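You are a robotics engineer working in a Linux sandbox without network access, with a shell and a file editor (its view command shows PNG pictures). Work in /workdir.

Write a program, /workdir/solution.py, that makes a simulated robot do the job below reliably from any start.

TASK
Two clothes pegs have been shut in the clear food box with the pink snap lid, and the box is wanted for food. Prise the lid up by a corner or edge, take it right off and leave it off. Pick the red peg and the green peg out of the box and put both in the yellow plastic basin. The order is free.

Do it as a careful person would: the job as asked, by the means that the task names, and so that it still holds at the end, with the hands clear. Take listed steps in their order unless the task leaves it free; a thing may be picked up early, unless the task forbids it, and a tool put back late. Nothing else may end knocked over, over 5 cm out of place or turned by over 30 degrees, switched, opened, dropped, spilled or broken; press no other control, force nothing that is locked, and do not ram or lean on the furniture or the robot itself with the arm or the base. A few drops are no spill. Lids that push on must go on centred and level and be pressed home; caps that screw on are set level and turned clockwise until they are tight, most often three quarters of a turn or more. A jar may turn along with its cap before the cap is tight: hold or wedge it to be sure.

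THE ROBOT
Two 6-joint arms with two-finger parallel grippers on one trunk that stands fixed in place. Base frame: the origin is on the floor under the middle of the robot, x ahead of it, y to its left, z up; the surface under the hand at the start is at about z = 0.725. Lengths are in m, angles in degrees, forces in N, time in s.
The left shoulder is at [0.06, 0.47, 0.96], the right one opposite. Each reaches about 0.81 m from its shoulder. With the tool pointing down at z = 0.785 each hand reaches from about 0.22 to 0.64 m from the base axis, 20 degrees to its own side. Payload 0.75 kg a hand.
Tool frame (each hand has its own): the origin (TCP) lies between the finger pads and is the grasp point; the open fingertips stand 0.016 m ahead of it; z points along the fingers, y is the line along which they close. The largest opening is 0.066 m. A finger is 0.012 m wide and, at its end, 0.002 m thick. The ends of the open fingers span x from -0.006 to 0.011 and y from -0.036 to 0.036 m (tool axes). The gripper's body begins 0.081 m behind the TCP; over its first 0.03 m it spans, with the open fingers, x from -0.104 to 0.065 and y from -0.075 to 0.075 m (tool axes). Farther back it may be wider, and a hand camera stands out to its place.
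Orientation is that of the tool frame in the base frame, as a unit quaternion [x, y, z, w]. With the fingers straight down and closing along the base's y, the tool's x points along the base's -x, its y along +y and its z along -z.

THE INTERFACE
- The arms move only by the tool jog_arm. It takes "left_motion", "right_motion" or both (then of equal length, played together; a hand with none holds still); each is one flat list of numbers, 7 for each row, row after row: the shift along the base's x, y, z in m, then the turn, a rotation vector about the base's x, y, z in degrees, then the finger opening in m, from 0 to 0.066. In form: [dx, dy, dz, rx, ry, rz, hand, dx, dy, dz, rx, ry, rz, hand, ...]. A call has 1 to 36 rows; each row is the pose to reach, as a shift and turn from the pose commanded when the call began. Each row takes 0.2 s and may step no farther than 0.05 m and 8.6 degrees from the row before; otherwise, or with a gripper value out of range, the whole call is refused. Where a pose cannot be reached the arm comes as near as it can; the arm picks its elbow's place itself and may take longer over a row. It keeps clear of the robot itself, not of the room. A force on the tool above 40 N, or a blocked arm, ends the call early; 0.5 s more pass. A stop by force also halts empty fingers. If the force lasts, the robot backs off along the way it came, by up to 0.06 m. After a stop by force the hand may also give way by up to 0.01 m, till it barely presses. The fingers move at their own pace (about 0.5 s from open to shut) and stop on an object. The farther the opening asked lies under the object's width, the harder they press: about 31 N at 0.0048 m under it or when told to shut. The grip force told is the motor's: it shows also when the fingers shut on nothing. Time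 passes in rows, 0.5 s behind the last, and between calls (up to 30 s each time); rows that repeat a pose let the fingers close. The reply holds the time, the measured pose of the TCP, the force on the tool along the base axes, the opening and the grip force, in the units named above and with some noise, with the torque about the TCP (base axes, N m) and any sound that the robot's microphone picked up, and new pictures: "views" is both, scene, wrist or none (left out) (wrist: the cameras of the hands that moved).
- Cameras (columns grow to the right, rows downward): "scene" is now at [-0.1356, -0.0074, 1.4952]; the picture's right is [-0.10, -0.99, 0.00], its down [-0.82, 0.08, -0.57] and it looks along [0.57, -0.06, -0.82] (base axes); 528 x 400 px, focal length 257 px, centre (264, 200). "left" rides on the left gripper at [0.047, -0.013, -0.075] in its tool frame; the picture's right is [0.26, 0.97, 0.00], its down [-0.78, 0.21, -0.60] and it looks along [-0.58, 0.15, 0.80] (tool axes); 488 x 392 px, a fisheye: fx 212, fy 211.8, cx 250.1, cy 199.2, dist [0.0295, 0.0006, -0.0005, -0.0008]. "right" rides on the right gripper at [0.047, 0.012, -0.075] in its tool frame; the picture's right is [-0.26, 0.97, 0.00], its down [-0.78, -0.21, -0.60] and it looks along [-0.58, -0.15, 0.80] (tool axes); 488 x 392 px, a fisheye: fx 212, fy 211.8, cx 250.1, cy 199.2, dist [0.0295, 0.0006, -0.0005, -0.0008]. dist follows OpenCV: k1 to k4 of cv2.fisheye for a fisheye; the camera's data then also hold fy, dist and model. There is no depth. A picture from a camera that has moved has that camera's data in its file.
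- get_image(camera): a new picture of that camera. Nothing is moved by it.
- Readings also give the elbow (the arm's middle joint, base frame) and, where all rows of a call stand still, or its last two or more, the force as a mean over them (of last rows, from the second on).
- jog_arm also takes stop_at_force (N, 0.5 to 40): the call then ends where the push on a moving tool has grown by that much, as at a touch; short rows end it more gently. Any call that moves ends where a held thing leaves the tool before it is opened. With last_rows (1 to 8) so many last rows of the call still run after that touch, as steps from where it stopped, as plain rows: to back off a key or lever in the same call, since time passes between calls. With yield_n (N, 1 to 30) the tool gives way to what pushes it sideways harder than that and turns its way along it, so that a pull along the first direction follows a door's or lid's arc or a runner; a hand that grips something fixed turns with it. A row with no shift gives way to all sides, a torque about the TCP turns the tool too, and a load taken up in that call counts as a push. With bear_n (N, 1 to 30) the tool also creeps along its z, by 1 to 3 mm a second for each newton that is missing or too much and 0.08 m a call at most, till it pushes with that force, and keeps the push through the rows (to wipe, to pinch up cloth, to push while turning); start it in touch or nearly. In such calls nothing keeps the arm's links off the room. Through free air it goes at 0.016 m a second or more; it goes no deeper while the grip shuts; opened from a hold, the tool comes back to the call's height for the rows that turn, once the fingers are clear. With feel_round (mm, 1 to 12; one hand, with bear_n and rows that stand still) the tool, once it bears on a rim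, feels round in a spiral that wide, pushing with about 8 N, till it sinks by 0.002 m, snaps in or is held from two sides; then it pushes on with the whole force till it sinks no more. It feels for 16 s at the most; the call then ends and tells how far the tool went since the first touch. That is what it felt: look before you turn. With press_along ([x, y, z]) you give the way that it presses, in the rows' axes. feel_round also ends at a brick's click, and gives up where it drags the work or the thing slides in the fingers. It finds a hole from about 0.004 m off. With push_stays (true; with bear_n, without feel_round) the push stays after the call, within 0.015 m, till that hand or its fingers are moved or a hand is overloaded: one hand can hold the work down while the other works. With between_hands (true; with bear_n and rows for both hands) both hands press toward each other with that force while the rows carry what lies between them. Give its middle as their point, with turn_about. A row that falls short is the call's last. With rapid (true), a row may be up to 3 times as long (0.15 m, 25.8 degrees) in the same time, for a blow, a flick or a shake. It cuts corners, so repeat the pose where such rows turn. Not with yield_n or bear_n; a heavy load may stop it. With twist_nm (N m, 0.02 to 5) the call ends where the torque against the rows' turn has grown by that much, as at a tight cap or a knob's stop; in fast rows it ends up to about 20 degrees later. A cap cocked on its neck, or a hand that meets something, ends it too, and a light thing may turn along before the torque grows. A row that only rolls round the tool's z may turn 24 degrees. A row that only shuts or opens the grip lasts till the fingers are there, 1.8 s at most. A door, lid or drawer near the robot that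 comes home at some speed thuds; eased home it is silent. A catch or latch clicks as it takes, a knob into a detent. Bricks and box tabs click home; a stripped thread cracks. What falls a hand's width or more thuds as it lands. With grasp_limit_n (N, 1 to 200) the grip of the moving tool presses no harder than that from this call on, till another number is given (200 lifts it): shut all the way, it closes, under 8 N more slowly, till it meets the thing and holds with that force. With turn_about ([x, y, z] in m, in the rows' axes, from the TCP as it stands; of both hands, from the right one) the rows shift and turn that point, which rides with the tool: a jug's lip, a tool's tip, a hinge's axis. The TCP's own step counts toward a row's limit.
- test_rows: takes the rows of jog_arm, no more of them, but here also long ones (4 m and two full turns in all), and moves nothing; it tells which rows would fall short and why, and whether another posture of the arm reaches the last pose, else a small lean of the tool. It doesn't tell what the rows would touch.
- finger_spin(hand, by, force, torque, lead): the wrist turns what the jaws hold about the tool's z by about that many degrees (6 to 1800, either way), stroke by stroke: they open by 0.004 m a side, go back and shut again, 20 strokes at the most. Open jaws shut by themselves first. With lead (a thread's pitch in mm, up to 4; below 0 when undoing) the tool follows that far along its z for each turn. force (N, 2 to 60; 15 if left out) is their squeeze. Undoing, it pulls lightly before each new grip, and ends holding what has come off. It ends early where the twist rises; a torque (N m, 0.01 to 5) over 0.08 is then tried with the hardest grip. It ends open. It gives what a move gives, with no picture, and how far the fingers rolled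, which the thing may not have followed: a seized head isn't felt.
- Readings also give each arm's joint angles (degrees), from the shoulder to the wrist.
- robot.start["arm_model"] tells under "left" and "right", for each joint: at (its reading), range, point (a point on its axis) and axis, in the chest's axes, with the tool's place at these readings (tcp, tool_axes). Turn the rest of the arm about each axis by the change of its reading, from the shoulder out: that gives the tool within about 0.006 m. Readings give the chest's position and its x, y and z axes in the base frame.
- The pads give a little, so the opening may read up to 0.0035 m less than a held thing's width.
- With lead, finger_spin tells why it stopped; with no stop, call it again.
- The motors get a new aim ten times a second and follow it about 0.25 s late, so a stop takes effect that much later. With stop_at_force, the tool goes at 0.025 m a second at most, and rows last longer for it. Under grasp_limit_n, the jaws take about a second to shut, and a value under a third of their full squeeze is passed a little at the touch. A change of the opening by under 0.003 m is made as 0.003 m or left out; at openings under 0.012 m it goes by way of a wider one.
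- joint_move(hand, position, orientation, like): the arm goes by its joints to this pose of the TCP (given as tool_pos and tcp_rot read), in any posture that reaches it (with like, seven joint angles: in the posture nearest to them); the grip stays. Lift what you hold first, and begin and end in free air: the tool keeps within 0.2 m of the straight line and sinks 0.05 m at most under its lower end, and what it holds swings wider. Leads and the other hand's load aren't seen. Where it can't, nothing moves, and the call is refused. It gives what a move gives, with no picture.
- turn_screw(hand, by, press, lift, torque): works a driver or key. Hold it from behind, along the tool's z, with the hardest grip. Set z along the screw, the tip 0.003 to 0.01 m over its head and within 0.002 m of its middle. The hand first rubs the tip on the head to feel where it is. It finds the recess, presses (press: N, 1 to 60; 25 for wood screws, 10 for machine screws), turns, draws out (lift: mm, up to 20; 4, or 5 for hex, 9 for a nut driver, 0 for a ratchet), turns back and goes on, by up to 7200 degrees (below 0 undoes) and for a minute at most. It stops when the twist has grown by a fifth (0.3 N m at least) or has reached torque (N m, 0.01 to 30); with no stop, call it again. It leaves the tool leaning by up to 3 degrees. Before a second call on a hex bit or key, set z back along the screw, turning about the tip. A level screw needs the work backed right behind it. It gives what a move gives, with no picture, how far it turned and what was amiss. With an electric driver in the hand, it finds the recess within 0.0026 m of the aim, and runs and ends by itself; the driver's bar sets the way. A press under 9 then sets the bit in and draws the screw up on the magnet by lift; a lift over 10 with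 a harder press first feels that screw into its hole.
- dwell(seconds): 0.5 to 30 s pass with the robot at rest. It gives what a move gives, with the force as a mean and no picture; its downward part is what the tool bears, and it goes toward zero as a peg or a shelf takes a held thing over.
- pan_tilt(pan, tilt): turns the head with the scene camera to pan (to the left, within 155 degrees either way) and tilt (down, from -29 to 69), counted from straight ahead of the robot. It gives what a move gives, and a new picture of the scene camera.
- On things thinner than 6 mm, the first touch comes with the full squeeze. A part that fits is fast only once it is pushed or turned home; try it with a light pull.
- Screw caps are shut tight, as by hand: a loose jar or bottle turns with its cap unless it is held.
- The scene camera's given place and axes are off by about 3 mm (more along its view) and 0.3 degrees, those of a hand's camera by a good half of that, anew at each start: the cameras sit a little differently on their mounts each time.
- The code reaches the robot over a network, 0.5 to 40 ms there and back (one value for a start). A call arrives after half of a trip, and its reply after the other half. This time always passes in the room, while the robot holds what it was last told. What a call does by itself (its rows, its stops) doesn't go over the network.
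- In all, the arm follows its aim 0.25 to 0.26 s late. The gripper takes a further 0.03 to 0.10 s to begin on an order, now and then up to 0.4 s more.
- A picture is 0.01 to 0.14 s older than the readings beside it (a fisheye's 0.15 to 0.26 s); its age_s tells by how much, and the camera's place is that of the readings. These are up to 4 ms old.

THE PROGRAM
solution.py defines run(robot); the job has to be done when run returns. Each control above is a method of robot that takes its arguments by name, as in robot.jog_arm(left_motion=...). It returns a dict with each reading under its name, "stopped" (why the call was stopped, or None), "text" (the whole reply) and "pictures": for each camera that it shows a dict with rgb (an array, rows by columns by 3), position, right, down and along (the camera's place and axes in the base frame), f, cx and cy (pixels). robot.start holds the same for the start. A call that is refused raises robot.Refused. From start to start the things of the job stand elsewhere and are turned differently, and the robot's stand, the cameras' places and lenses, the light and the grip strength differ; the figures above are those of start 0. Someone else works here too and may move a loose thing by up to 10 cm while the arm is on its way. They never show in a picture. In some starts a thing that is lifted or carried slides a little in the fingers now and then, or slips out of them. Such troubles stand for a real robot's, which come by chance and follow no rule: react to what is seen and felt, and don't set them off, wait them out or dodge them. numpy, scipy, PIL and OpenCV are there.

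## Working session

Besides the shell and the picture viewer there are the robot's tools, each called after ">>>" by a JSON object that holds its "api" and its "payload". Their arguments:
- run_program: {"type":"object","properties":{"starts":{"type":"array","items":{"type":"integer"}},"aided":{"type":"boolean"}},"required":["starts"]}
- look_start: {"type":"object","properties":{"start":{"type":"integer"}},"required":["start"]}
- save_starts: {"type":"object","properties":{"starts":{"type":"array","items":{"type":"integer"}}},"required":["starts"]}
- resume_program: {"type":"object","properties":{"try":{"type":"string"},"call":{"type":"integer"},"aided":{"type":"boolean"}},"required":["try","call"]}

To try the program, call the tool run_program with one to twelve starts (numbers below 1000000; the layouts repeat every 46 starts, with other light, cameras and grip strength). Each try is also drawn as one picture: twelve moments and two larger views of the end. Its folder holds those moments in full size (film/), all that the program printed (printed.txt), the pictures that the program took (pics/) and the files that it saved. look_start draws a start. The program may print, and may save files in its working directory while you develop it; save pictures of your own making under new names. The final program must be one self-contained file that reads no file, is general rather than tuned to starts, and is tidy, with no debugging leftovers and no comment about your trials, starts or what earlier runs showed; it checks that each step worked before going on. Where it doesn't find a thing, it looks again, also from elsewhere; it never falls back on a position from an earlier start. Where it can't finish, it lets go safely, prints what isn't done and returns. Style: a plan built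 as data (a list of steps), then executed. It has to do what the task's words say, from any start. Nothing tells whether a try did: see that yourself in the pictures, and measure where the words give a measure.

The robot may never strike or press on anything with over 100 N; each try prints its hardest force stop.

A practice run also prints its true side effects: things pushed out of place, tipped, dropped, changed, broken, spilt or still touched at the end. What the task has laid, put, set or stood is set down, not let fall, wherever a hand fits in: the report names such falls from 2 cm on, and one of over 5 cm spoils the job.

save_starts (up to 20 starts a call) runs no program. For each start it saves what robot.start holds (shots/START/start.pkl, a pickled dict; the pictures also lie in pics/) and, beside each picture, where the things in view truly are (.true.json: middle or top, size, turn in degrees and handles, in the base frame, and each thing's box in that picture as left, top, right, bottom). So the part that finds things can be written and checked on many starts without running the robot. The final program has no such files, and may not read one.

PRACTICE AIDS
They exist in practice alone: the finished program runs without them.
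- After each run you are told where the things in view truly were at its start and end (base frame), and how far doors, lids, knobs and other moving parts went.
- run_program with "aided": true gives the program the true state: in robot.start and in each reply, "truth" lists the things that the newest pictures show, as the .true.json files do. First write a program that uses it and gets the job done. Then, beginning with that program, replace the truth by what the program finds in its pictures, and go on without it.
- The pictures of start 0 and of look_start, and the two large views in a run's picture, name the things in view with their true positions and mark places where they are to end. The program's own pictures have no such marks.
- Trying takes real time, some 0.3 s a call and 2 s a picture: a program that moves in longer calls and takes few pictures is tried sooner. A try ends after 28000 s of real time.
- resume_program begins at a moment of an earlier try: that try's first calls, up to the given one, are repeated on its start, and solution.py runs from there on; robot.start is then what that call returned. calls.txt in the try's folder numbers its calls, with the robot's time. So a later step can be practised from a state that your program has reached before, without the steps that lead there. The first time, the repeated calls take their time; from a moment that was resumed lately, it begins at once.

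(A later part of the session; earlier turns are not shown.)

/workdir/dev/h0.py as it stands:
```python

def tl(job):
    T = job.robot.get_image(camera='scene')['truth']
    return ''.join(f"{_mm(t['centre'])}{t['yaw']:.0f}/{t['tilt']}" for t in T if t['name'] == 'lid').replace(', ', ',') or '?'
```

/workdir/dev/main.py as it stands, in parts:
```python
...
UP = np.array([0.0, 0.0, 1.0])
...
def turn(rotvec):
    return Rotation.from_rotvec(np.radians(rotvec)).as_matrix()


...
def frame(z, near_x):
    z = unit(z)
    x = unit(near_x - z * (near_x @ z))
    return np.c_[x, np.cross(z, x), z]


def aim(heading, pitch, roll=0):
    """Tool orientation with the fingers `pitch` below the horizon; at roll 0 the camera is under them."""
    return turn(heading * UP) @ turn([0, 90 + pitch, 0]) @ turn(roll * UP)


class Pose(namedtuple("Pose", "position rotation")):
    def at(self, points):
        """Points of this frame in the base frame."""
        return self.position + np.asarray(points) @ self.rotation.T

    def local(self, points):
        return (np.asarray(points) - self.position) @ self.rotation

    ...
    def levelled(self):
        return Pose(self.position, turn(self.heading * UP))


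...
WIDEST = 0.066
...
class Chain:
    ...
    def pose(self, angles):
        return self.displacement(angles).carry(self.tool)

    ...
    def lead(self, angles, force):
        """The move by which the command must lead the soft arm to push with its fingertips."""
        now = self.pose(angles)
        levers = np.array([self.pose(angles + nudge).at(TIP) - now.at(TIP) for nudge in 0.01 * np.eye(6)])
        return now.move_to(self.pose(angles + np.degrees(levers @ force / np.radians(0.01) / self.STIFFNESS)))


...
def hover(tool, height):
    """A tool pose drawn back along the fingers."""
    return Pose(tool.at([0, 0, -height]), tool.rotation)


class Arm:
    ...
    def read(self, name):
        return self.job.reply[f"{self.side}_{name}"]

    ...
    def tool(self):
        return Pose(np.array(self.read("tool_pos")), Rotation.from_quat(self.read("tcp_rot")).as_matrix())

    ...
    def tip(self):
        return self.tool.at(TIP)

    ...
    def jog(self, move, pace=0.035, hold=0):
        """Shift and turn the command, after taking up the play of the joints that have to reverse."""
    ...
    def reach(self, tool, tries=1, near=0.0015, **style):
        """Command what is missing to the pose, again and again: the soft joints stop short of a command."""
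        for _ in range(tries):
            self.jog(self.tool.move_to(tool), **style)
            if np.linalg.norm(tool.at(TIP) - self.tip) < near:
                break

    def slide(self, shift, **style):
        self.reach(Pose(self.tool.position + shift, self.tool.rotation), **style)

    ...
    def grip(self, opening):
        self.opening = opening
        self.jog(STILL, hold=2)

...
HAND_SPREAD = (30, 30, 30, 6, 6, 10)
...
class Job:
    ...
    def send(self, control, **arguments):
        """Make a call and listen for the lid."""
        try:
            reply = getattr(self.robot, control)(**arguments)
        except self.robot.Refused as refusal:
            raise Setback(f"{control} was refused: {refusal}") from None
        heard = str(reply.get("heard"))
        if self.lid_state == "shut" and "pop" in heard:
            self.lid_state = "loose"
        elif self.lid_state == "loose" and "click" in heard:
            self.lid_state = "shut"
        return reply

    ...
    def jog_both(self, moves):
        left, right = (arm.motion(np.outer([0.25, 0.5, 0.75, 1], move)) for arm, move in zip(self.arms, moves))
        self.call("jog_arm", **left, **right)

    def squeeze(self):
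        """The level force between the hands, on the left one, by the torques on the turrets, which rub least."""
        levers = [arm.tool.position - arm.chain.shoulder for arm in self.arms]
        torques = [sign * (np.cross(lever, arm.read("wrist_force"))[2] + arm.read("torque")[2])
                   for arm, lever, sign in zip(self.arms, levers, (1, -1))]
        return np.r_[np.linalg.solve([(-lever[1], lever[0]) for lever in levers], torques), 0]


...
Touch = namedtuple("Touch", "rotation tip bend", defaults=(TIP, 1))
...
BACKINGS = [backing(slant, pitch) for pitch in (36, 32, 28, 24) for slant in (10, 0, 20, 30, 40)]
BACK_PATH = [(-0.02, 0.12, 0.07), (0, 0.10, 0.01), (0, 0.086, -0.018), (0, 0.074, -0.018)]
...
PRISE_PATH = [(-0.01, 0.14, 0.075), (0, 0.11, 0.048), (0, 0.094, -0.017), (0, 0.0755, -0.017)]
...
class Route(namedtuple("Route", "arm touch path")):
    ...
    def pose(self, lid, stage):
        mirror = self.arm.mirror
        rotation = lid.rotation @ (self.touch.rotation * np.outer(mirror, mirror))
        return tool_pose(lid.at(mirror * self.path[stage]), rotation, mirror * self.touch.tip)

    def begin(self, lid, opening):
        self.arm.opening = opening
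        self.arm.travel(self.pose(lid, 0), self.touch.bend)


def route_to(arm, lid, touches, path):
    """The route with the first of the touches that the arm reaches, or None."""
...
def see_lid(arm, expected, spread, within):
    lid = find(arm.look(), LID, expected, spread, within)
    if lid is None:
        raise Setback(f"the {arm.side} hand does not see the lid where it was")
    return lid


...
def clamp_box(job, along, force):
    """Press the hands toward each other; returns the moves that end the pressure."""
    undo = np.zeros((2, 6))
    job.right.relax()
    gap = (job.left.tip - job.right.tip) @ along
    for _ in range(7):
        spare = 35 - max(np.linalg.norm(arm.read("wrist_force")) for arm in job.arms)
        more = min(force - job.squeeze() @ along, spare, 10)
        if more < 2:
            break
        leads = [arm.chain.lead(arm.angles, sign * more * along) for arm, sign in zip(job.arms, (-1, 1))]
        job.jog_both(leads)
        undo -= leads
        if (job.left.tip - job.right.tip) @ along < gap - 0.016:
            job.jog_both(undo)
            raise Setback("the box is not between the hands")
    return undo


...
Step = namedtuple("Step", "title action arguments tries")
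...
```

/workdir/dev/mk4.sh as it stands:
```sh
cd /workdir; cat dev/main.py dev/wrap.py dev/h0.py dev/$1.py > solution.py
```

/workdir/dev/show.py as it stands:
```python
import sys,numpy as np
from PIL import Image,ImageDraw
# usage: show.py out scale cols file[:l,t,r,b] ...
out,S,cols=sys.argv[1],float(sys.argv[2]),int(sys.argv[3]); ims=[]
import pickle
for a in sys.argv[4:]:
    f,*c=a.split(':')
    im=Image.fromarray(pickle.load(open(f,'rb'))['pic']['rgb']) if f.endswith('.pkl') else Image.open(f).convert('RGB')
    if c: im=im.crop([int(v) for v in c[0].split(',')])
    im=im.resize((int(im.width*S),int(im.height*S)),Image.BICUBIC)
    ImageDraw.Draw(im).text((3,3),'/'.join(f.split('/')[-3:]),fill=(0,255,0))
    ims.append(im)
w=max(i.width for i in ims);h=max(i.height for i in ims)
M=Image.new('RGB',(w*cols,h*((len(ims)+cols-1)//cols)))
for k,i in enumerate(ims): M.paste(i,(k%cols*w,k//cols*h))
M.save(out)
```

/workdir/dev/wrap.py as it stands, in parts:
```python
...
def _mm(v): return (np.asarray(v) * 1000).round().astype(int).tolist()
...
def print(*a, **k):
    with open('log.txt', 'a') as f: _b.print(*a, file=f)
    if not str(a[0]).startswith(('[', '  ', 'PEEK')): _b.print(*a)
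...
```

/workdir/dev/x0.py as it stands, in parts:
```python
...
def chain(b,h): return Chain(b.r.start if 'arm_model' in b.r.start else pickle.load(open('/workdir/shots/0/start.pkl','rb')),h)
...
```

```bash
cd /workdir && sed -n '34,46p;87,99p' runs/049_start119/log.txt | cut -c1-130 | sed 's/ q  *//'; python3 dev/show.py dev/o.png 1 2 runs/049_start119/p04.pkl runs/049_start119/p05.pkl runs/049_start119/p02.pkl runs/049_start119/p03.pkl
```

```text
[33.4] prise_lid<<module> l [-10, 2, -15] -> [404, 266, 789] F [5, 1, 6] 0.0089
[34.4] relax<clamp_box r [2, 0, 9] -> [406, 123, 833] F [3, 2, -2] 0.066
[35.7] jog_both<clamp_box l [-2, -5, 1] -> [401, 263, 789] F [1, 3, 7] 0.0089
[35.7] jog_both<clamp_box r [-7, 7, 7] -> [405, 124, 834] F [-6, -13, 1] 0.066
[37.0] jog_both<clamp_box l [-2, -5, 1] -> [403, 263, 788] F [-2, 10, 3] 0.0089
[37.0] jog_both<clamp_box r [-7, 7, 7] -> [405, 125, 835] F [-1, -13, -1] 0.066
[38.4] jog_both<clamp_box l [-2, -5, 1] -> [403, 263, 788] F [3, 16, 3] 0.0092
[38.4] jog_both<clamp_box r [-7, 7, 7] -> [405, 126, 836] F [-5, -22, 0] 0.066
[39.7] jog_both<clamp_box l [-1, -2, 0] -> [405, 264, 788] F [-1, 17, 3] 0.0092
[39.7] jog_both<clamp_box r [-2, 2, 2] -> [406, 127, 838] F [-4, -22, 2] 0.066
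[41.1] jog_both<clamp_box l [-1, -1, 0] -> [405, 265, 787] F [-1, 21, 1] 0.0092
[41.1] jog_both<clamp_box r [-2, 2, 2] -> [406, 127, 840] F [-1, -22, 1] 0.066
  CLAMP [ 0. 20.  0.] [[-1.0, 21.0, 1.0], [-1.0, -22.0, 1.0]]
[87.0] prise_lid<<module> l [-4, -19, -2] -> [420, 276, 786] F [3, 0, 6] 0.0079
[87.9] relax<clamp_box r [1, -1, 8] -> [421, 135, 831] F [-1, -2, 0] 0.066
[89.3] jog_both<clamp_box l [-3, -5, 1] -> [420, 274, 786] F [2, 2, 6] 0.0079
[89.3] jog_both<clamp_box r [-7, 7, 7] -> [420, 137, 832] F [-2, -8, -1] 0.066
[90.6] jog_both<clamp_box l [-3, -5, 1] -> [421, 274, 786] F [3, 11, 3] 0.0079
[90.6] jog_both<clamp_box r [-7, 7, 7] -> [418, 138, 832] F [-8, -20, 3] 0.066
[92.0] jog_both<clamp_box l [-2, -5, 1] -> [422, 275, 786] F [4, 16, 0] 0.0083
[92.0] jog_both<clamp_box r [-7, 6, 6] -> [419, 139, 834] F [-7, -24, 2] 0.066
[93.3] jog_both<clamp_box l [-1, -2, 0] -> [422, 275, 786] F [-1, 17, 4] 0.0083
[93.3] jog_both<clamp_box r [-2, 2, 2] -> [419, 139, 835] F [-5, -25, 2] 0.066
[94.7] jog_both<clamp_box l [-1, -2, 0] -> [423, 277, 786] F [-1, 21, 1] 0.0083
[94.7] jog_both<clamp_box r [-2, 2, 2] -> [419, 140, 836] F [-1, -19, 1] 0.066
  CLAMP [ 1. 20.  0.] [[-1.0, 21.0, 1.0], [-1.0, -19.0, 1.0]]
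```

View /workdir/dev/o.png

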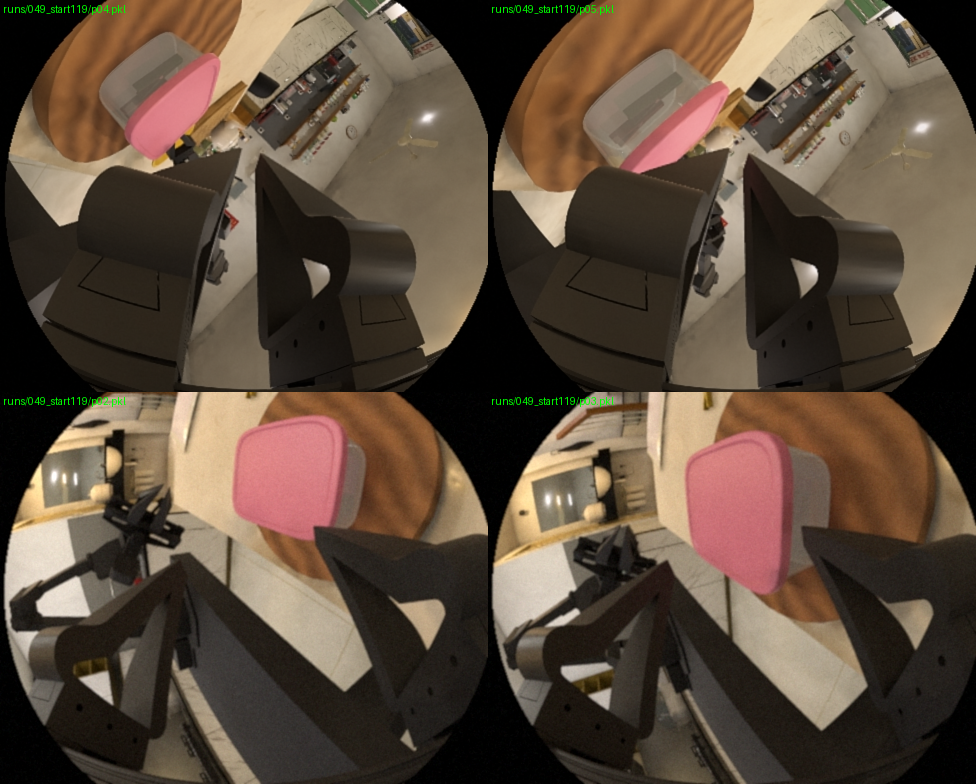

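```bash
cd /workdir && grep -n " 3[3-5]\.[0-9] s" runs/049_start119/calls.txt; python3 - <<'E'
s=open('dev/main.py').read()
def rep(a,b,n=1):
    global s
    assert s.count(a)==n,(a,s.count(a))
    s=s.replace(a,b)
rep('''    for _ in range(7):
        spare = 35 - max(np.linalg.norm(arm.read("wrist_force")) for arm in job.arms)
        more = min(force - job.squeeze() @ along, spare, 10)
        if more < 2:
            break
        leads = [arm.chain.lead(arm.angles, sign * more * along) for arm, sign in zip(job.arms, (-1, 1))]
''','''    for _ in range(10):
        missing = force - job.squeeze() @ along
        pushes = [np.clip(min(missing + 2, 34 - np.linalg.norm(arm.read("wrist_force"))), 0, 10) for arm in job.arms]
        if missing < 1 or max(pushes) < 2:
            break
        leads = [arm.chain.lead(arm.angles, -push * arm.mirror[1] * along) for arm, push in zip(job.arms, pushes)]
''')
rep('"click" in heard','"snap" in heard')
open('dev/main.py','w').write(s)
E
cat > dev/h7.py <<'E'
def tb(job):
    T = job.robot.get_image(camera='scene')['truth']
    D = {t['name']: t for t in T}
    return ' '.join(f"{n[-3:]}{_mm(D[n]['centre'])}{D[n]['yaw']:.0f}/{D[n]['tilt']}" for n in ('lid', 'food box') if n in D).replace(', ', ',')
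def test(job):
    job.left.opening = 0.008; l = job.left
    print(tb(job), _mm(l.tip))
    undo = clamp_box(job, np.array([0, 1., 0]), FORCE)
    print(tb(job), _mm(l.tip), job.squeeze().round(), [int(np.linalg.norm(a.read('wrist_force'))) for a in job.arms])
    for o in np.arange(0.014, 0.037, 0.004):
        l.grip(o); print(l.read('opening'), tb(job), _mm(l.tip), job.squeeze().round(), job.lid_state)
        if job.lid_state != 'shut': break
PLAN = [Step("test", test, (), 1)]
FORCE = 20
E
sh dev/mk4.sh h7
```

```text
28:28 33.4 s jog_arm
29:29 34.4 s jog_arm
30:30 35.7 s jog_arm
```

>>> {"api": "resume_program", "payload": {"try": "049_start119", "call": 28, "aided": true}}

```text
start 119: the program ran to its end; ended at 49 s after 19 calls; force stops 0; side effects: food box is still touched; picture: runs/051_start119/film.png
truly, at the start (base frame, m): food box middle [0.4, 0.184, 0.789], turned 90.0 degrees; plastic basin middle [0.404, -0.126, 0.751], turned -113.0 degrees; lid middle [0.4, 0.184, 0.816], turned 90.0 degrees; round chopping board middle [0.42, 0.184, 0.742], turned 90.0 degrees; clothes peg middle [0.601, 0.378, 0.73], turned 90.0 degrees; clothes peg jaw middle [0.601, 0.389, 0.73], turned to -0.0 degrees (shut 0.0, open 26.0)
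truly, at the end (base frame, m): food box middle [0.407, 0.191, 0.799], turned 91.0 degrees; plastic basin middle [0.404, -0.126, 0.751], turned -113.0 degrees; lid middle [0.407, 0.192, 0.827], turned 91.0 degrees; round chopping board middle [0.42, 0.184, 0.742], turned 90.0 degrees; clothes peg middle [0.601, 0.378, 0.73], turned 90.0 degrees; clothes peg jaw middle [0.601, 0.389, 0.73], turned to -0.0 degrees (shut 0.0, open 26.0)
truly, parts that move: clothes peg jaw turns from 0 (shut) to 26 (open) degrees: -0 at the start, -0 to -0 on the way, -0 at the end
lid[400,187,816]90/0 box[400,187,789]90/0 [404, 266, 789]
lid[404,192,823]92/4 box[404,190,795]92/4 [405, 265, 787] [ 0. 19.  0.] [19, 26]
0.0149 lid[405,192,824]91/4 box[405,190,796]91/4 [405, 265, 787] [ 2. 22.  0.] shut
0.0175 lid[405,192,824]91/4 box[405,190,797]91/4 [405, 265, 786] [ 1. 19.  0.] shut
0.0208 lid[406,192,825]91/3 box[406,190,798]91/3 [405, 265, 787] [-0. 19.  0.] shut
0.0251 lid[406,192,826]91/3 box[406,190,798]91/3 [404, 265, 786] [-1. 19.  0.] shut
0.0284 lid[406,192,826]91/3 box[406,191,799]91/3 [404, 265, 786] [ 0. 19.  0.] shut
0.031 lid[407,192,827]91/2 box[407,191,799]91/2 [404, 265, 787] [ 0. 21.  0.] shut
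Done: the lid is off and both pegs are in the basin.
```

```bash
cd /workdir && cat > dev/h8.py <<'E'
def prising2(slant, pitch, roll):
    fingers = aim(slant - 90, pitch)[:, 2]
    return Touch(frame(fingers, np.array([0, 1, -0.1])) @ turn(-roll * np.sign(slant) * UP), np.array([-0.001, 0, 0.016]), -1)
def tb(job):
    T = job.robot.get_image(camera='right')['truth']
    D = {t['name']: t for t in T}
    l, b = D['lid'], D['food box']
    return f"z{l['centre'][2]*1000-816:.0f}t{l['tilt']}d{_mm(np.array(l['centre'])-b['centre'])[:2]}".replace(', ', ',')
def test(job):
    left, right = job.arms
    back = route_to(right, job.lid, BACKINGS, BACK_PATH)
    for slant, pitch, roll, z, o in [(34, 21, 0, -0.031, 0.012), (34, 14, 0, -0.029, 0.012), (34, 21, 0, -0.02, 0.0), (34, 21, 20, -0.024, 0.012), (34, 21, -20, -0.026, 0.012), (50, 21, 0, -0.03, 0.012), (20, 21, 0, -0.026, 0.012)]:
        path = PRISE_PATH[:2] + [(0, 0.094, z), (0, 0.0755 + 0.1 * (z + 0.017), z)]
        prise = route_to(left, job.lid, [prising2(slant, pitch, roll)], path)
        if not prise: print('unreachable'); continue
        try:
            if right.tool.position[2] > 0.9: back.begin(job.lid, WIDEST)
            else: right.reach(hover(right.tool, 0.03))
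            prise.begin(job.lid, o)
            lid = see_lid(right, job.lid, HAND_SPREAD, 0.06)
            for st in (2, 3): right.reach(back.pose(lid, st), tries=2, near=0.003, pace=0.012)
            lid = see_lid(left, job.lid, HAND_SPREAD, 0.06)
            for st in (1, 2, 3): left.reach(prise.pose(lid, st), tries=3, near=0.002, pace=0.012)
            loc = lambda: '%.0f' % (lid.local(left.tool.at(prise.touch.tip))[2] * 1000)
            out = [loc(), '%.0f' % (right.tip[2] * 1000)]
            undo = clamp_box(job, lid.levelled().rotation[:, 1], 16)
            out += ['| H%.0f' % job.squeeze()[1], loc(), '%.0f' % (right.tip[2] * 1000), tb(job), '|']
            left.jog(np.r_[0, 0, -0.0015, 0, 0, 0])
            for k in range(3):
                left.slide([0, 0, -0.003]); out += [loc() + '(%.0f)' % left.read('wrist_force')[2]]
            print((slant, pitch, roll, z, o), *out, tb(job))
            job.jog_both(undo)
        except Setback as e: print(str(e)[:50])
        left.slide([0, 0.03, 0.008], tries=2, near=0.005)
PLAN = [Step("find", survey, (), 1), Step("test", test, (), 1)]
E
sh dev/mk4.sh h8
```

```text
(no output)
```

>>> {"api": "run_program", "payload": {"starts": [119,3], "aided": true}}

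```text
start 119: the program ran to its end; ended at 198 s after 181 calls; force stops 1, the hardest at 42 N; side effects: none; picture: runs/052_start119/film.png
truly, at the start (base frame, m): food box middle [0.4, 0.184, 0.789], turned 90.0 degrees; plastic basin middle [0.404, -0.126, 0.751], turned -113.0 degrees; lid middle [0.4, 0.184, 0.816], turned 90.0 degrees; round chopping board middle [0.42, 0.184, 0.742], turned 90.0 degrees; clothes peg middle [0.601, 0.378, 0.73], turned 90.0 degrees; clothes peg jaw middle [0.601, 0.389, 0.73], turned to -0.0 degrees (shut 0.0, open 26.0)
truly, at the end (base frame, m): food box middle [0.374, 0.19, 0.789], turned 61.0 degrees; plastic basin middle [0.404, -0.126, 0.751], turned -113.0 degrees; clothes peg middle [0.403, 0.227, 0.769], turned 64.0 degrees; clothes peg jaw middle [0.407, 0.237, 0.769], turned to -0.0 degrees (shut 0.0, open 26.0); lid middle [0.374, 0.19, 0.816], turned 61.0 degrees; clothes peg jaw middle [0.396, 0.202, 0.769], turned to -0.0 degrees (shut 0.0, open 26.0); round chopping board middle [0.42, 0.184, 0.742], turned 90.0 degrees; clothes peg middle [0.601, 0.378, 0.73], turned 90.0 degrees; clothes peg jaw middle [0.601, 0.389, 0.73], turned to -0.0 degrees (shut 0.0, open 26.0)
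truly, parts that move: clothes peg jaw turns from 0 (shut) to 26 (open) degrees: -0 at the start, -0 to -0 on the way, -0 at the end; clothes peg jaw turns from 0 (shut) to 26 (open) degrees: -0 at the start, -0 to -0 on the way, -0 at the end; clothes peg jaw turns from 0 (shut) to 26 (open) degrees: -0 at the start, -0 to -0 on the way, -0 at the end; clothes peg jaw turns from 0 (shut) to 26 (open) degrees: -0 at the start, -0 to -0 on the way, -0 at the end; clothes peg jaw turns from 0 (shut) to 26 (open) degrees: -0 at the start, -0 to -0 on the way, -0 at the end; clothes peg jaw turns from 0 (shut) to 26 (open) degrees: -0 at the start, -0 to -0 on the way, -0 at the end; clothes peg jaw turns from 0 (shut) to 26 (open) degrees: -0 at the start, -0 to -0 on the way, -0 at the end; clothes peg jaw turns from 0 (shut) to 26 (open) degrees: -0 at the start, -0 to -0 on the way, -0 at the end
joint_move was refused: it found no way there; not
stopped in row 2 (left hand): the force on the too
(34, 21, 0, -0.02, 0.0) -19 832 | H16 -17 837 z19t31d[-14,0] | -26(12) -32(11) -37(9) z20t20d[-8,5]
(34, 21, 20, -0.024, 0.012) -23 835 | H17 -27 841 z23t15d[5,5] | -28(12) -30(12) -25(11) z1t1d[0,0]
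(34, 21, -20, -0.026, 0.012) -26 835 | H19 -26 842 z4t3d[0,1] | -38(12) -38(19) -39(24) z18t18d[2,9]
(50, 21, 0, -0.03, 0.012) -30 827 | H16 -29 832 z2t1d[0,1] | -33(15) -33(21) -33(28) z3t2d[1,1]
the box is not between the hands
Done: the lid is off and both pegs are in the basin.

start 3: the program ran to its end; ended at 159 s after 154 calls; force stops 0; side effects: food box is still touched; picture: runs/052_start3/film.png
truly, at the start (base frame, m): food box middle [0.486, 0.05, 0.789], turned 90.0 degrees; plastic basin middle [0.524, -0.233, 0.751], turned 70.0 degrees; lid middle [0.486, 0.05, 0.816], turned 90.0 degrees; round chopping board middle [0.506, 0.05, 0.742], turned 90.0 degrees
truly, at the end (base frame, m): food box middle [0.446, 0.045, 0.789], turned 96.0 degrees; clothes peg middle [0.431, 0.037, 0.769], turned 97.0 degrees; plastic basin middle [0.524, -0.233, 0.751], turned 70.0 degrees; clothes peg middle [0.451, 0.061, 0.769], turned 95.0 degrees; lid middle [0.446, 0.045, 0.817], turned 95.0 degrees; clothes peg jaw middle [0.429, 0.047, 0.769], turned to -0.0 degrees (shut 0.0, open 26.0); clothes peg jaw middle [0.45, 0.072, 0.769], turned to -0.0 degrees (shut 0.0, open 26.0); round chopping board middle [0.506, 0.05, 0.742], turned 90.0 degrees; clothes peg middle [0.687, 0.244, 0.73], turned 90.0 degrees; clothes peg jaw middle [0.687, 0.255, 0.73], turned to -0.0 degrees (shut 0.0, open 26.0)
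truly, parts that move: clothes peg jaw turns from 0 (shut) to 26 (open) degrees: -0 at the start, -0 to -0 on the way, -0 at the end; clothes peg jaw turns from 0 (shut) to 26 (open) degrees: -0 at the start, -0 to -0 on the way, -0 at the end; clothes peg jaw turns from 0 (shut) to 26 (open) degrees: -0 at the start, -0 to -0 on the way, -0 at the end; clothes peg jaw turns from 0 (shut) to 26 (open) degrees: -0 at the start, -0 to -0 on the way, -0 at the end; clothes peg jaw turns from 0 (shut) to 26 (open) degrees: -0 at the start, -0 to -0 on the way, -0 at the end; clothes peg jaw turns from 0 (shut) to 26 (open) degrees: -0 at the start, -0 to -0 on the way, -0 at the end; clothes peg jaw turns from 0 (shut) to 26 (open) degrees: -0 at the start, -0 to -0 on the way, -0 at the end; clothes peg jaw turns from 0 (shut) to 26 (open) degrees: -0 at the start, -0 to -0 on the way, -0 at the end
(34, 21, 0, -0.031, 0.012) -35 824 | H18 -34 824 z2t1d[0,-1] | -38(13) -38(16) -38(19) z1t1d[0,0]
(34, 14, 0, -0.029, 0.012) -29 824 | H16 -29 824 z3t2d[0,1] | -30(14) -30(16) -30(17) z3t2d[0,2]
(34, 21, 0, -0.02, 0.0) -21 825 | H16 -12 825 z6t2d[-1,-3] | -13(10) -15(12) -16(11) z5t1d[-1,-2]
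(34, 21, 20, -0.024, 0.012) -28 826 | H16 -26 825 z4t3d[1,-1] | -28(9) -31(10) -35(9) z1t0d[0,-1]
the left hand does not see the lid where it was
the left hand does not see the lid where it was
the left hand does not see the lid where it was
Done: the lid is off and both pegs are in the basin.
```

```bash
cd /workdir && wc -l dev/main.py && sed -n 1,420p dev/main.py
```

```text
1137 dev/main.py
"""Prise the lid off the food box and put the two clothes pegs in the basin.

The head camera tells roughly where things are.  Each contact is then aimed
with the camera of the hand that makes it, by fitting the outline of a model
of the thing, so that the errors of that arm's readings cancel out.
Lengths are in metres, angles in degrees, forces in newtons.
"""

from collections import namedtuple

import cv2
import numpy as np
from scipy.ndimage import distance_transform_edt, map_coordinates
from scipy.optimize import least_squares
from scipy.spatial.transform import Rotation


class Setback(Exception):
    """A step did not work out; it may be tried again."""


# ------------------------------------------------------------------ geometry

UP = np.array([0.0, 0.0, 1.0])
LEVEL = np.eye(3)
STILL = np.zeros(6)  # a move is a shift followed by a rotation vector


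def unit(vector):
    return np.asarray(vector, float) / np.linalg.norm(vector)


def turn(rotvec):
    return Rotation.from_rotvec(np.radians(rotvec)).as_matrix()


def rotvec_of(rotation):
    return np.degrees(Rotation.from_matrix(rotation).as_rotvec())


def bearing(vector):
    return np.degrees(np.arctan2(vector[1], vector[0]))


def elevation(vector):
    return np.degrees(np.arctan2(vector[2], np.hypot(vector[0], vector[1])))


def apart(a, b):
    """Distance on the table plane."""
    return np.hypot(a[0] - b[0], a[1] - b[1])


def frame(z, near_x):
    z = unit(z)
    x = unit(near_x - z * (near_x @ z))
    return np.c_[x, np.cross(z, x), z]


def aim(heading, pitch, roll=0):
    """Tool orientation with the fingers `pitch` below the horizon; at roll 0 the camera is under them."""
    return turn(heading * UP) @ turn([0, 90 + pitch, 0]) @ turn(roll * UP)


class Pose(namedtuple("Pose", "position rotation")):
    def at(self, points):
        """Points of this frame in the base frame."""
        return self.position + np.asarray(points) @ self.rotation.T

    def local(self, points):
        return (np.asarray(points) - self.position) @ self.rotation

    def carry(self, pose):
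        """A pose of this frame in the base frame."""
        return Pose(self.at(pose.position), self.rotation @ pose.rotation)

    def inverse(self):
        return Pose(self.local(np.zeros(3)), self.rotation.T)

    def moved(self, move):
        return Pose(self.position + move[:3], turn(move[3:]) @ self.rotation)

    def move_to(self, other):
        return np.r_[other.position - self.position, rotvec_of(other.rotation @ self.rotation.T)]

    @property
    def heading(self):
        return bearing(self.rotation[:, 0])

    def levelled(self):
        return Pose(self.position, turn(self.heading * UP))


# -------------------------------------------------------------------- things

TABLE_Z = 0.725
BOX_FLOOR_Z = TABLE_Z + 0.039
LID_Z = TABLE_Z + 0.091
BASIN_DEPTH = 0.047
BASIN_RIM_Z = TABLE_Z + 0.051
PEG_HEIGHT = 0.010


def ring(half_x, half_y, z, power=2):
    """A superellipse: a circle, or with a higher power a rounded rectangle."""
    angles = np.linspace(0, 2 * np.pi, 48, endpoint=False)
    c, s = np.cos(angles), np.sin(angles)
    radius = (np.abs(c) ** power + np.abs(s) ** power) ** (-1 / power)
    return np.c_[half_x * radius * c, half_y * radius * s, np.full(len(c), z)]


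def prism(corners, height):
    return np.array([(x, y, z) for x, y in corners for z in (-height / 2, height / 2)])


# A shape is a union of convex bodies.  `tint` picks its pixels from log(R/G) and log(B/G),
# `contrast` weighs R, G and B so that it stands out, and `headings` are the ways its
# x axis may lie against the long axis of its silhouette.
Shape = namedtuple("Shape", "name bodies tint contrast headings")

LID = Shape(
    "lid",
    [np.vstack([ring(0.0568, 0.0789, -0.0047, 5), ring(0.0573, 0.0794, 0.0034, 5),
                ring(0.0566, 0.0787, 0.0046, 5)])],
    lambda red, blue: (red > 0.1) & (red + blue > 0.25) & (blue > 0.17 * red),
    (1, -2, 1), (-90,))
BASIN = Shape(
    "basin",
    [np.vstack([ring(0.07, 0.07, -0.001), ring(0.07, 0.07, -0.004), ring(0.044, 0.044, -0.05)])],
    lambda red, blue: (blue < -0.55) & (red > 0) & (red < 0.08 - 0.28 * blue),
    (0.5, 0.5, -1), (0,))
PEG_BODIES = [  # the nose points along x
    prism([(0.031, 0.0043), (0.031, -0.0043), (-0.002, -0.0066), (-0.002, 0.0066)], PEG_HEIGHT),
    prism([(-0.031, 0.0112), (-0.031, 0.0078), (-0.002, 0), (0.002, 0), (0, 0.0065)], PEG_HEIGHT),
    prism([(-0.031, -0.0112), (-0.031, -0.0078), (-0.002, 0), (0.002, 0), (0, -0.0065)], PEG_HEIGHT)]
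PEGS = {
    "red": Shape("red peg", PEG_BODIES,
                 lambda red, blue: (red > 0.42) & (blue < 0.15 * red) & (blue > -0.45 * red),
                 (1, -1.3, 0.3), (0, 180)),
    "green": Shape("green peg", PEG_BODIES,
                   lambda red, blue: (red < -0.2) & (blue < 0.4 * red),
                   (-1, 1, 0), (0, 180))}


# -------------------------------------------------------------------- vision

# Corners of one finger in the tool frame, with its pad at y = 0.
FINGER = np.array([
    (0.0085, 0, 0.016), (-0.001, 0, 0.016), (0.0085, 0.002, 0.016), (0.022, 0, -0.04),
    (-0.015, 0, -0.06), (0.028, 0, -0.058), (0.022, 0.018, -0.035), (-0.015, 0.018, -0.035),
    (0.028, 0.03, -0.058), (0.028, 0.03, -0.045)])


def disc(radius):
    return cv2.getStructuringElement(cv2.MORPH_ELLIPSE, (2 * radius + 1, 2 * radius + 1))


def white_balance(rgb):
    """Channel gains that make the bright surfaces of a picture grey."""
    pixels = rgb.reshape(-1, 3).astype(float) + 1
    bright = pixels[pixels[:, 1] >= np.percentile(pixels[:, 1], 70)]
    return np.median(bright[:, 1:2] / bright, axis=0)


class Picture:
    def __init__(self, data, gains):
        self.origin = np.array(data["position"])
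        self.axes = np.c_[data["right"], data["down"], data["along"]]
        self.focal = np.array([data["f"], data.get("fy", data["f"])])
        self.centre = np.array([data["cx"], data["cy"]]) - 0.5
        self.fisheye = [*data["dist"][::-1], 1] if data.get("model") == "fisheye" else None
        self.rgb = (data["rgb"] * gains).astype(np.float32)
        smooth = cv2.GaussianBlur(self.rgb, (0, 0), 0.8) + 5
        self.red, self.blue = (np.log(smooth[..., k] / smooth[..., 1]) for k in (0, 2))
        self.brightness = smooth.max(axis=2)
        rows, columns = np.indices(self.red.shape)
        self.hidden = np.ones(self.red.shape, bool)
        self.hidden[4:-4, 4:-4] = False
        if self.fisheye:
            self.hidden |= np.hypot(columns - self.centre[0], rows - self.centre[1]) > 238

    def project(self, points):
        local = (np.atleast_2d(points) - self.origin) @ self.axes
        off_axis = np.hypot(local[:, 0], local[:, 1]) + 1e-12
        angle = np.arctan2(off_axis, local[:, 2])
        radius = angle * np.polyval(self.fisheye, angle ** 2) if self.fisheye else np.tan(angle)
        return self.centre + self.focal * local[:, :2] * (radius / off_axis)[:, None]

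    def rays(self, pixels):
        flat = (np.atleast_2d(pixels) - self.centre) / self.focal
        radius = np.hypot(flat[:, 0], flat[:, 1]) + 1e-12
        angle = np.arctan(radius)
        for _ in range(8 if self.fisheye else 0):
            angle = radius / np.polyval(self.fisheye, angle ** 2)
        return np.c_[flat * (np.sin(angle) / radius)[:, None], np.cos(angle)] @ self.axes.T

    def on_level(self, pixels, z):
        """Where the rays of these pixels come down to the height z."""
        rays = self.rays(pixels)
        return self.origin + rays * ((z - self.origin[2]) / np.minimum(rays[:, 2], -0.05))[:, None]

    def silhouette(self, bodies):
        mask = np.zeros(self.red.shape, np.uint8)
        for points in bodies:
            cv2.fillConvexPoly(mask, cv2.convexHull(self.project(points).round().astype(np.int32)), 1)
        return mask

    def hide(self, bodies):
        blend = np.linspace(0, 1, 6)[:, None, None, None]  # a fisheye bends the edges between corners
        dense = [(body[:, None] * blend + body[None] * (1 - blend)).reshape(-1, 3) for body in bodies]
        self.hidden |= cv2.dilate(self.silhouette(dense), disc(5)) > 0

    def blobs(self, shape, least=6):
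        """Connected patches of the shape's colour, as masks, the largest first."""
        mask = (shape.tint(self.red, self.blue) & (self.brightness > 35)).astype(np.uint8)
        count, labels = cv2.connectedComponents(cv2.morphologyEx(mask, cv2.MORPH_CLOSE, disc(2)))
        sizes = np.bincount(labels[mask > 0], minlength=count)
        return [labels == k for k in np.argsort(-sizes)[:8] if k and sizes[k] >= least]

    def outline(self, shape, blob):
        """Points on the free edge of a blob, to a fraction of a pixel."""
        contours = cv2.findContours(blob.astype(np.uint8), cv2.RETR_EXTERNAL, cv2.CHAIN_APPROX_NONE)[0]
        contour = max(contours, key=len)[:, 0]
        free = ~self.hidden[contour[:, 1], contour[:, 0]]
        if len(shape.bodies) == 1:  # dents in a convex thing's outline belong to what lies before it
            hull = cv2.convexHull(contour)
            free &= [cv2.pointPolygonTest(hull, point, True) < 2.5 for point in contour.astype(float).tolist()]
        tangent = np.roll(contour, -3, axis=0) - np.roll(contour, 3, axis=0)
        normal = tangent[:, ::-1] * [-1, 1] / (np.linalg.norm(tangent, axis=1, keepdims=True) + 1e-9)
        offsets = np.arange(-3.5, 3.6, 0.25)
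        probes = contour[:, None] + normal[:, None] * offsets[None, :, None]
        profile = map_coordinates(self.rgb @ np.float32(shape.contrast), [probes[..., 1], probes[..., 0]],
                                  order=1, mode="nearest")
        inner, outer = profile[:, :10].mean(axis=1), profile[:, -5:].mean(axis=1)
        share = np.clip((profile - outer[:, None]) / np.maximum(inner - outer, 1)[:, None], 0, 1)
        edge = contour + normal * (offsets[0] + 0.25 * (share.sum(axis=1) - 0.5))[:, None]
        return edge[free & (inner - outer > 15)]


def angle_outside(origin, rays, body):
    """How far each ray passes outside a convex body, in radians (negative inside)."""
    corners = body - origin
    corners /= np.linalg.norm(corners, axis=1, keepdims=True)
    view = frame(corners.mean(axis=0), np.array([0.3, 0.5, 0.8]))
    flat = corners @ view
    hull = corners[cv2.convexHull(np.float32(1000 * flat[:, :2] / flat[:, 2:]), returnPoints=False)[:, 0]]
    normals = np.cross(hull, np.roll(hull, -1, axis=0))
    normals /= np.linalg.norm(normals, axis=1, keepdims=True) + 1e-12
    return (rays @ (normals * -np.sign(normals @ view[:, 2])[:, None]).T).max(axis=1)


def fit_outline(picture, shape, edge, guess, spread):
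    """The pose near `guess` (by `spread`: millimetres and degrees) whose outline follows `edge`."""
    rays = picture.rays(edge)

    def posed(change):
        return Pose(guess.position + change[:3] / 1000, turn(change[3:]) @ guess.rotation)

    def misfit(change, tolerance):
        pose = posed(change)
        gaps = np.min([angle_outside(picture.origin, rays, pose.at(body)) for body in shape.bodies], axis=0)
        gaps = (gaps * picture.focal[0] + 0.3) / tolerance
        return np.r_[0.5 * tolerance * np.sign(gaps) * np.sqrt(np.log1p(gaps ** 2)), change / spread]

    change = np.zeros(6)
    for tolerance in (20, 4, 1):
        change = least_squares(misfit, change, args=(tolerance,), max_nfev=20, ftol=1e-4).x
    return posed(change)


def blob_poses(picture, shape, blob, z):
    """Level poses at the height z that lie along a blob."""
    points = picture.on_level(np.argwhere(blob)[:, ::-1], z)
    middle = points.mean(axis=0)
    long_axis = np.linalg.eigh(np.cov((points - middle)[:, :2].T))[1][:, 1]
    heading = bearing(long_axis) % 180
    return [Pose(middle, turn((heading + offset) * UP)) for offset in shape.headings]


def find(picture, shape, guess, spread, within):
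    """The pose of the shape if the picture shows it within that distance of the guess, else None."""
    best, best_match = None, 0.6
    shown = ~picture.hidden
    expected = picture.silhouette([guess.at(body) for body in shape.bodies]) > 0
    blobs = picture.blobs(shape, least=max(6, (expected & shown).sum() // 12))
    for blob in blobs[:4]:
        edge = picture.outline(shape, blob)
        if len(edge) < 20:
            continue
        guesses = [guess] if (blob & expected).any() else []
        guesses += [pose for pose in blob_poses(picture, shape, blob, guess.position[2])
                    if apart(pose.position, guess.position) < within]
        for start in guesses:
            pose = fit_outline(picture, shape, edge, start, np.array(spread, float))
            model = picture.silhouette([pose.at(body) for body in shape.bodies]) > 0
            seen = blob | (model & np.any(blobs, axis=0))
            match = (model & seen & shown).sum() / max(((model | seen) & shown).sum(), 1)
            if match > best_match and np.linalg.norm(pose.position - guess.position) < within:
                best, best_match = pose, match
            if best_match > 0.9:
                return best
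    return best


class TableMap:
    """How far each place within the arms' reach is from anything that is not bare table."""

    CELL = 0.005

    def __init__(self, picture, beside):
        xs, ys = np.arange(0.15, 0.9, self.CELL), np.arange(-0.7, 1.0, self.CELL)
        self.corner = np.array([xs[0], ys[0]])
        self.points = np.stack(np.broadcast_arrays(xs[:, None], ys[None], TABLE_Z), axis=-1)
        pixels = picture.project(self.points.reshape(-1, 3)).T[::-1]
        look = np.stack([map_coordinates(layer, pixels, order=1, cval=9).reshape(len(xs), len(ys))
                         for layer in (picture.red, picture.blue, np.log(picture.brightness))], axis=-1)
        distance = np.linalg.norm(self.points[..., :2] - beside[:2], axis=-1)
        around = (distance > 0.17) & (distance < 0.26) & (self.points[..., 0] > beside[0] - 0.1)
        odd = look - np.median(look[around], axis=0)
        bare = (np.abs(odd[..., :2]) < [0.07, 0.1]).all(axis=-1) & (odd[..., 2] > -0.3) & (odd[..., 2] < 0.5)
        labels = cv2.connectedComponents(cv2.morphologyEx(bare.astype(np.uint8), cv2.MORPH_OPEN, disc(1)))[1]
        table = bare & (np.bincount(labels[around], minlength=labels.max() + 1) > 30)[labels]
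        self.room = distance_transform_edt(np.pad(table, 1))[1:-1, 1:-1] * self.CELL

    def room_at(self, points):
        cells = (np.atleast_2d(points)[:, :2] - self.corner) / self.CELL
        return map_coordinates(self.room, cells.T, order=1)


# ---------------------------------------------------------------------- arms

TIP = np.array([0.003, 0.0, 0.016])  # midway between the fingertips, in the tool frame
WIDEST = 0.066
CLEAR_Z = LID_Z + 0.13  # at this height a hand in any orientation clears the things of the job


class Chain:
    """Joint model of one arm: turret, shoulder, elbow and a roll-pitch-roll wrist."""

    JOINTS = [0, 1, 3, 4, 5, 6]
    STIFFNESS = np.array([250, 180, 330, 400, 400, 400])  # N m per radian
    # By friction the first three joints trail their commands: so far turning back, so far turning on.
    PLAY = np.array([[-0.15, -2.25, -0.65], [0.15, -0.2, 0.05]])

    def __init__(self, start, side):
        model = start["arm_model"][side]
        chest = Pose(np.array(start["chest position"]), np.array(start["chest axes"]).T)
        self.zero, self.limits = (np.array(model[key])[self.JOINTS] for key in ("at", "range"))
        self.points = chest.at(np.array(model["point"])[self.JOINTS])
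        self.axes = [unit(chest.rotation @ model["axis"][k]) for k in self.JOINTS]
        self.tool = Pose(chest.at(model["tcp"]), turn(rotvec_of(chest.rotation @ np.array(model["tool_axes"]).T)))
        self.shoulder, elbow, wrist = self.points[[1, 2, 4]]
        self.upper, self.fore = elbow - self.shoulder, wrist - elbow
        self.hand_length = np.linalg.norm(self.tool.position - wrist)

    def displacement(self, angles):
        moved = Pose(np.zeros(3), LEVEL)
        for angle, zero, point, axis in zip(angles, self.zero, self.points, self.axes):
            spin = turn((angle - zero) * axis)
            moved = Pose(moved.at(point - spin @ point), moved.rotation @ spin)
        return moved

    def pose(self, angles):
        return self.displacement(angles).carry(self.tool)

    def arm_angles(self, tool):
        """Angles of the first three joints, which bring the wrist to its place."""
        span = tool.at([0, 0, -self.hand_length]) - self.shoulder
        length, upper, fore = (np.linalg.norm(v) for v in (span, self.upper, self.fore))
        lift, dip = (np.degrees(np.arccos(np.clip((a * a + length * length - b * b) / (2 * a * length), -1, 1)))
                     for a, b in ((upper, fore), (fore, upper)))
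        return self.zero[:3] + [(bearing(span) - bearing(self.upper + self.fore)) * self.axes[0][2],
                                elevation(self.upper) - elevation(span) - lift,
                                lift + dip - elevation(self.upper) + elevation(self.fore)]

    def posture(self, tool, bend):
        """Joint angles with the wrist bent down (1) or up (-1), or None near a limit or a singularity."""
        length = np.linalg.norm(tool.at([0, 0, -self.hand_length]) - self.shoulder)
        if not 0.15 < length < np.linalg.norm(self.upper) + np.linalg.norm(self.fore) - 0.02:
            return None
        arm = self.arm_angles(tool)
        straight, carried = self.pose([*arm, 0, 0, 0]).rotation, self.displacement(arm).rotation
        forearm = frame(straight[:, 2], carried @ self.axes[2])
        wrist = forearm.T @ tool.rotation @ straight.T @ forearm
        angles = np.r_[arm, np.degrees([
            np.arctan2(*bend * wrist[:2, 2] * [1, -1]) * np.sign(carried @ self.axes[3] @ forearm[:, 2]),
            np.arccos(np.clip(wrist[2, 2], -1, 1)) * bend,
            np.arctan2(*bend * wrist[2, :2]) * np.sign(self.axes[5] @ self.tool.rotation[:, 2])])]
        margin = np.minimum(angles - self.limits[:, 0], self.limits[:, 1] - angles)
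        return angles if (margin > [5, 2, 5, 8, 5, 15]).all() and abs(angles[4]) > 15 else None

    def swung(self, tool, change):
        """Where a tool pose goes when the first three joints turn by so much."""
        angles = self.arm_angles(tool)
        return self.displacement(angles + change).carry(self.displacement(angles).inverse().carry(tool))

    def lead(self, angles, force):
        """The move by which the command must lead the soft arm to push with its fingertips."""
        now = self.pose(angles)
        levers = np.array([self.pose(angles + nudge).at(TIP) - now.at(TIP) for nudge in 0.01 * np.eye(6)])
        return now.move_to(self.pose(angles + np.degrees(levers @ force / np.radians(0.01) / self.STIFFNESS)))


def tool_pose(point, rotation, tip=TIP):
    return Pose(np.asarray(point) - rotation @ tip, rotation)


def hover(tool, height):
    """A tool pose drawn back along the fingers."""
    return Pose(tool.at([0, 0, -height]), tool.rotation)


class Arm:
    def __init__(self, job, side):
        self.job, self.side = job, side
        self.chain = Chain(job.robot.start, side)
        self.opening = WIDEST
        self.play = Chain.PLAY.mean(axis=0)
        self.load = None  # the name of what the fingers hold
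        self.held = None  # the pose of a held peg in the tool frame
```

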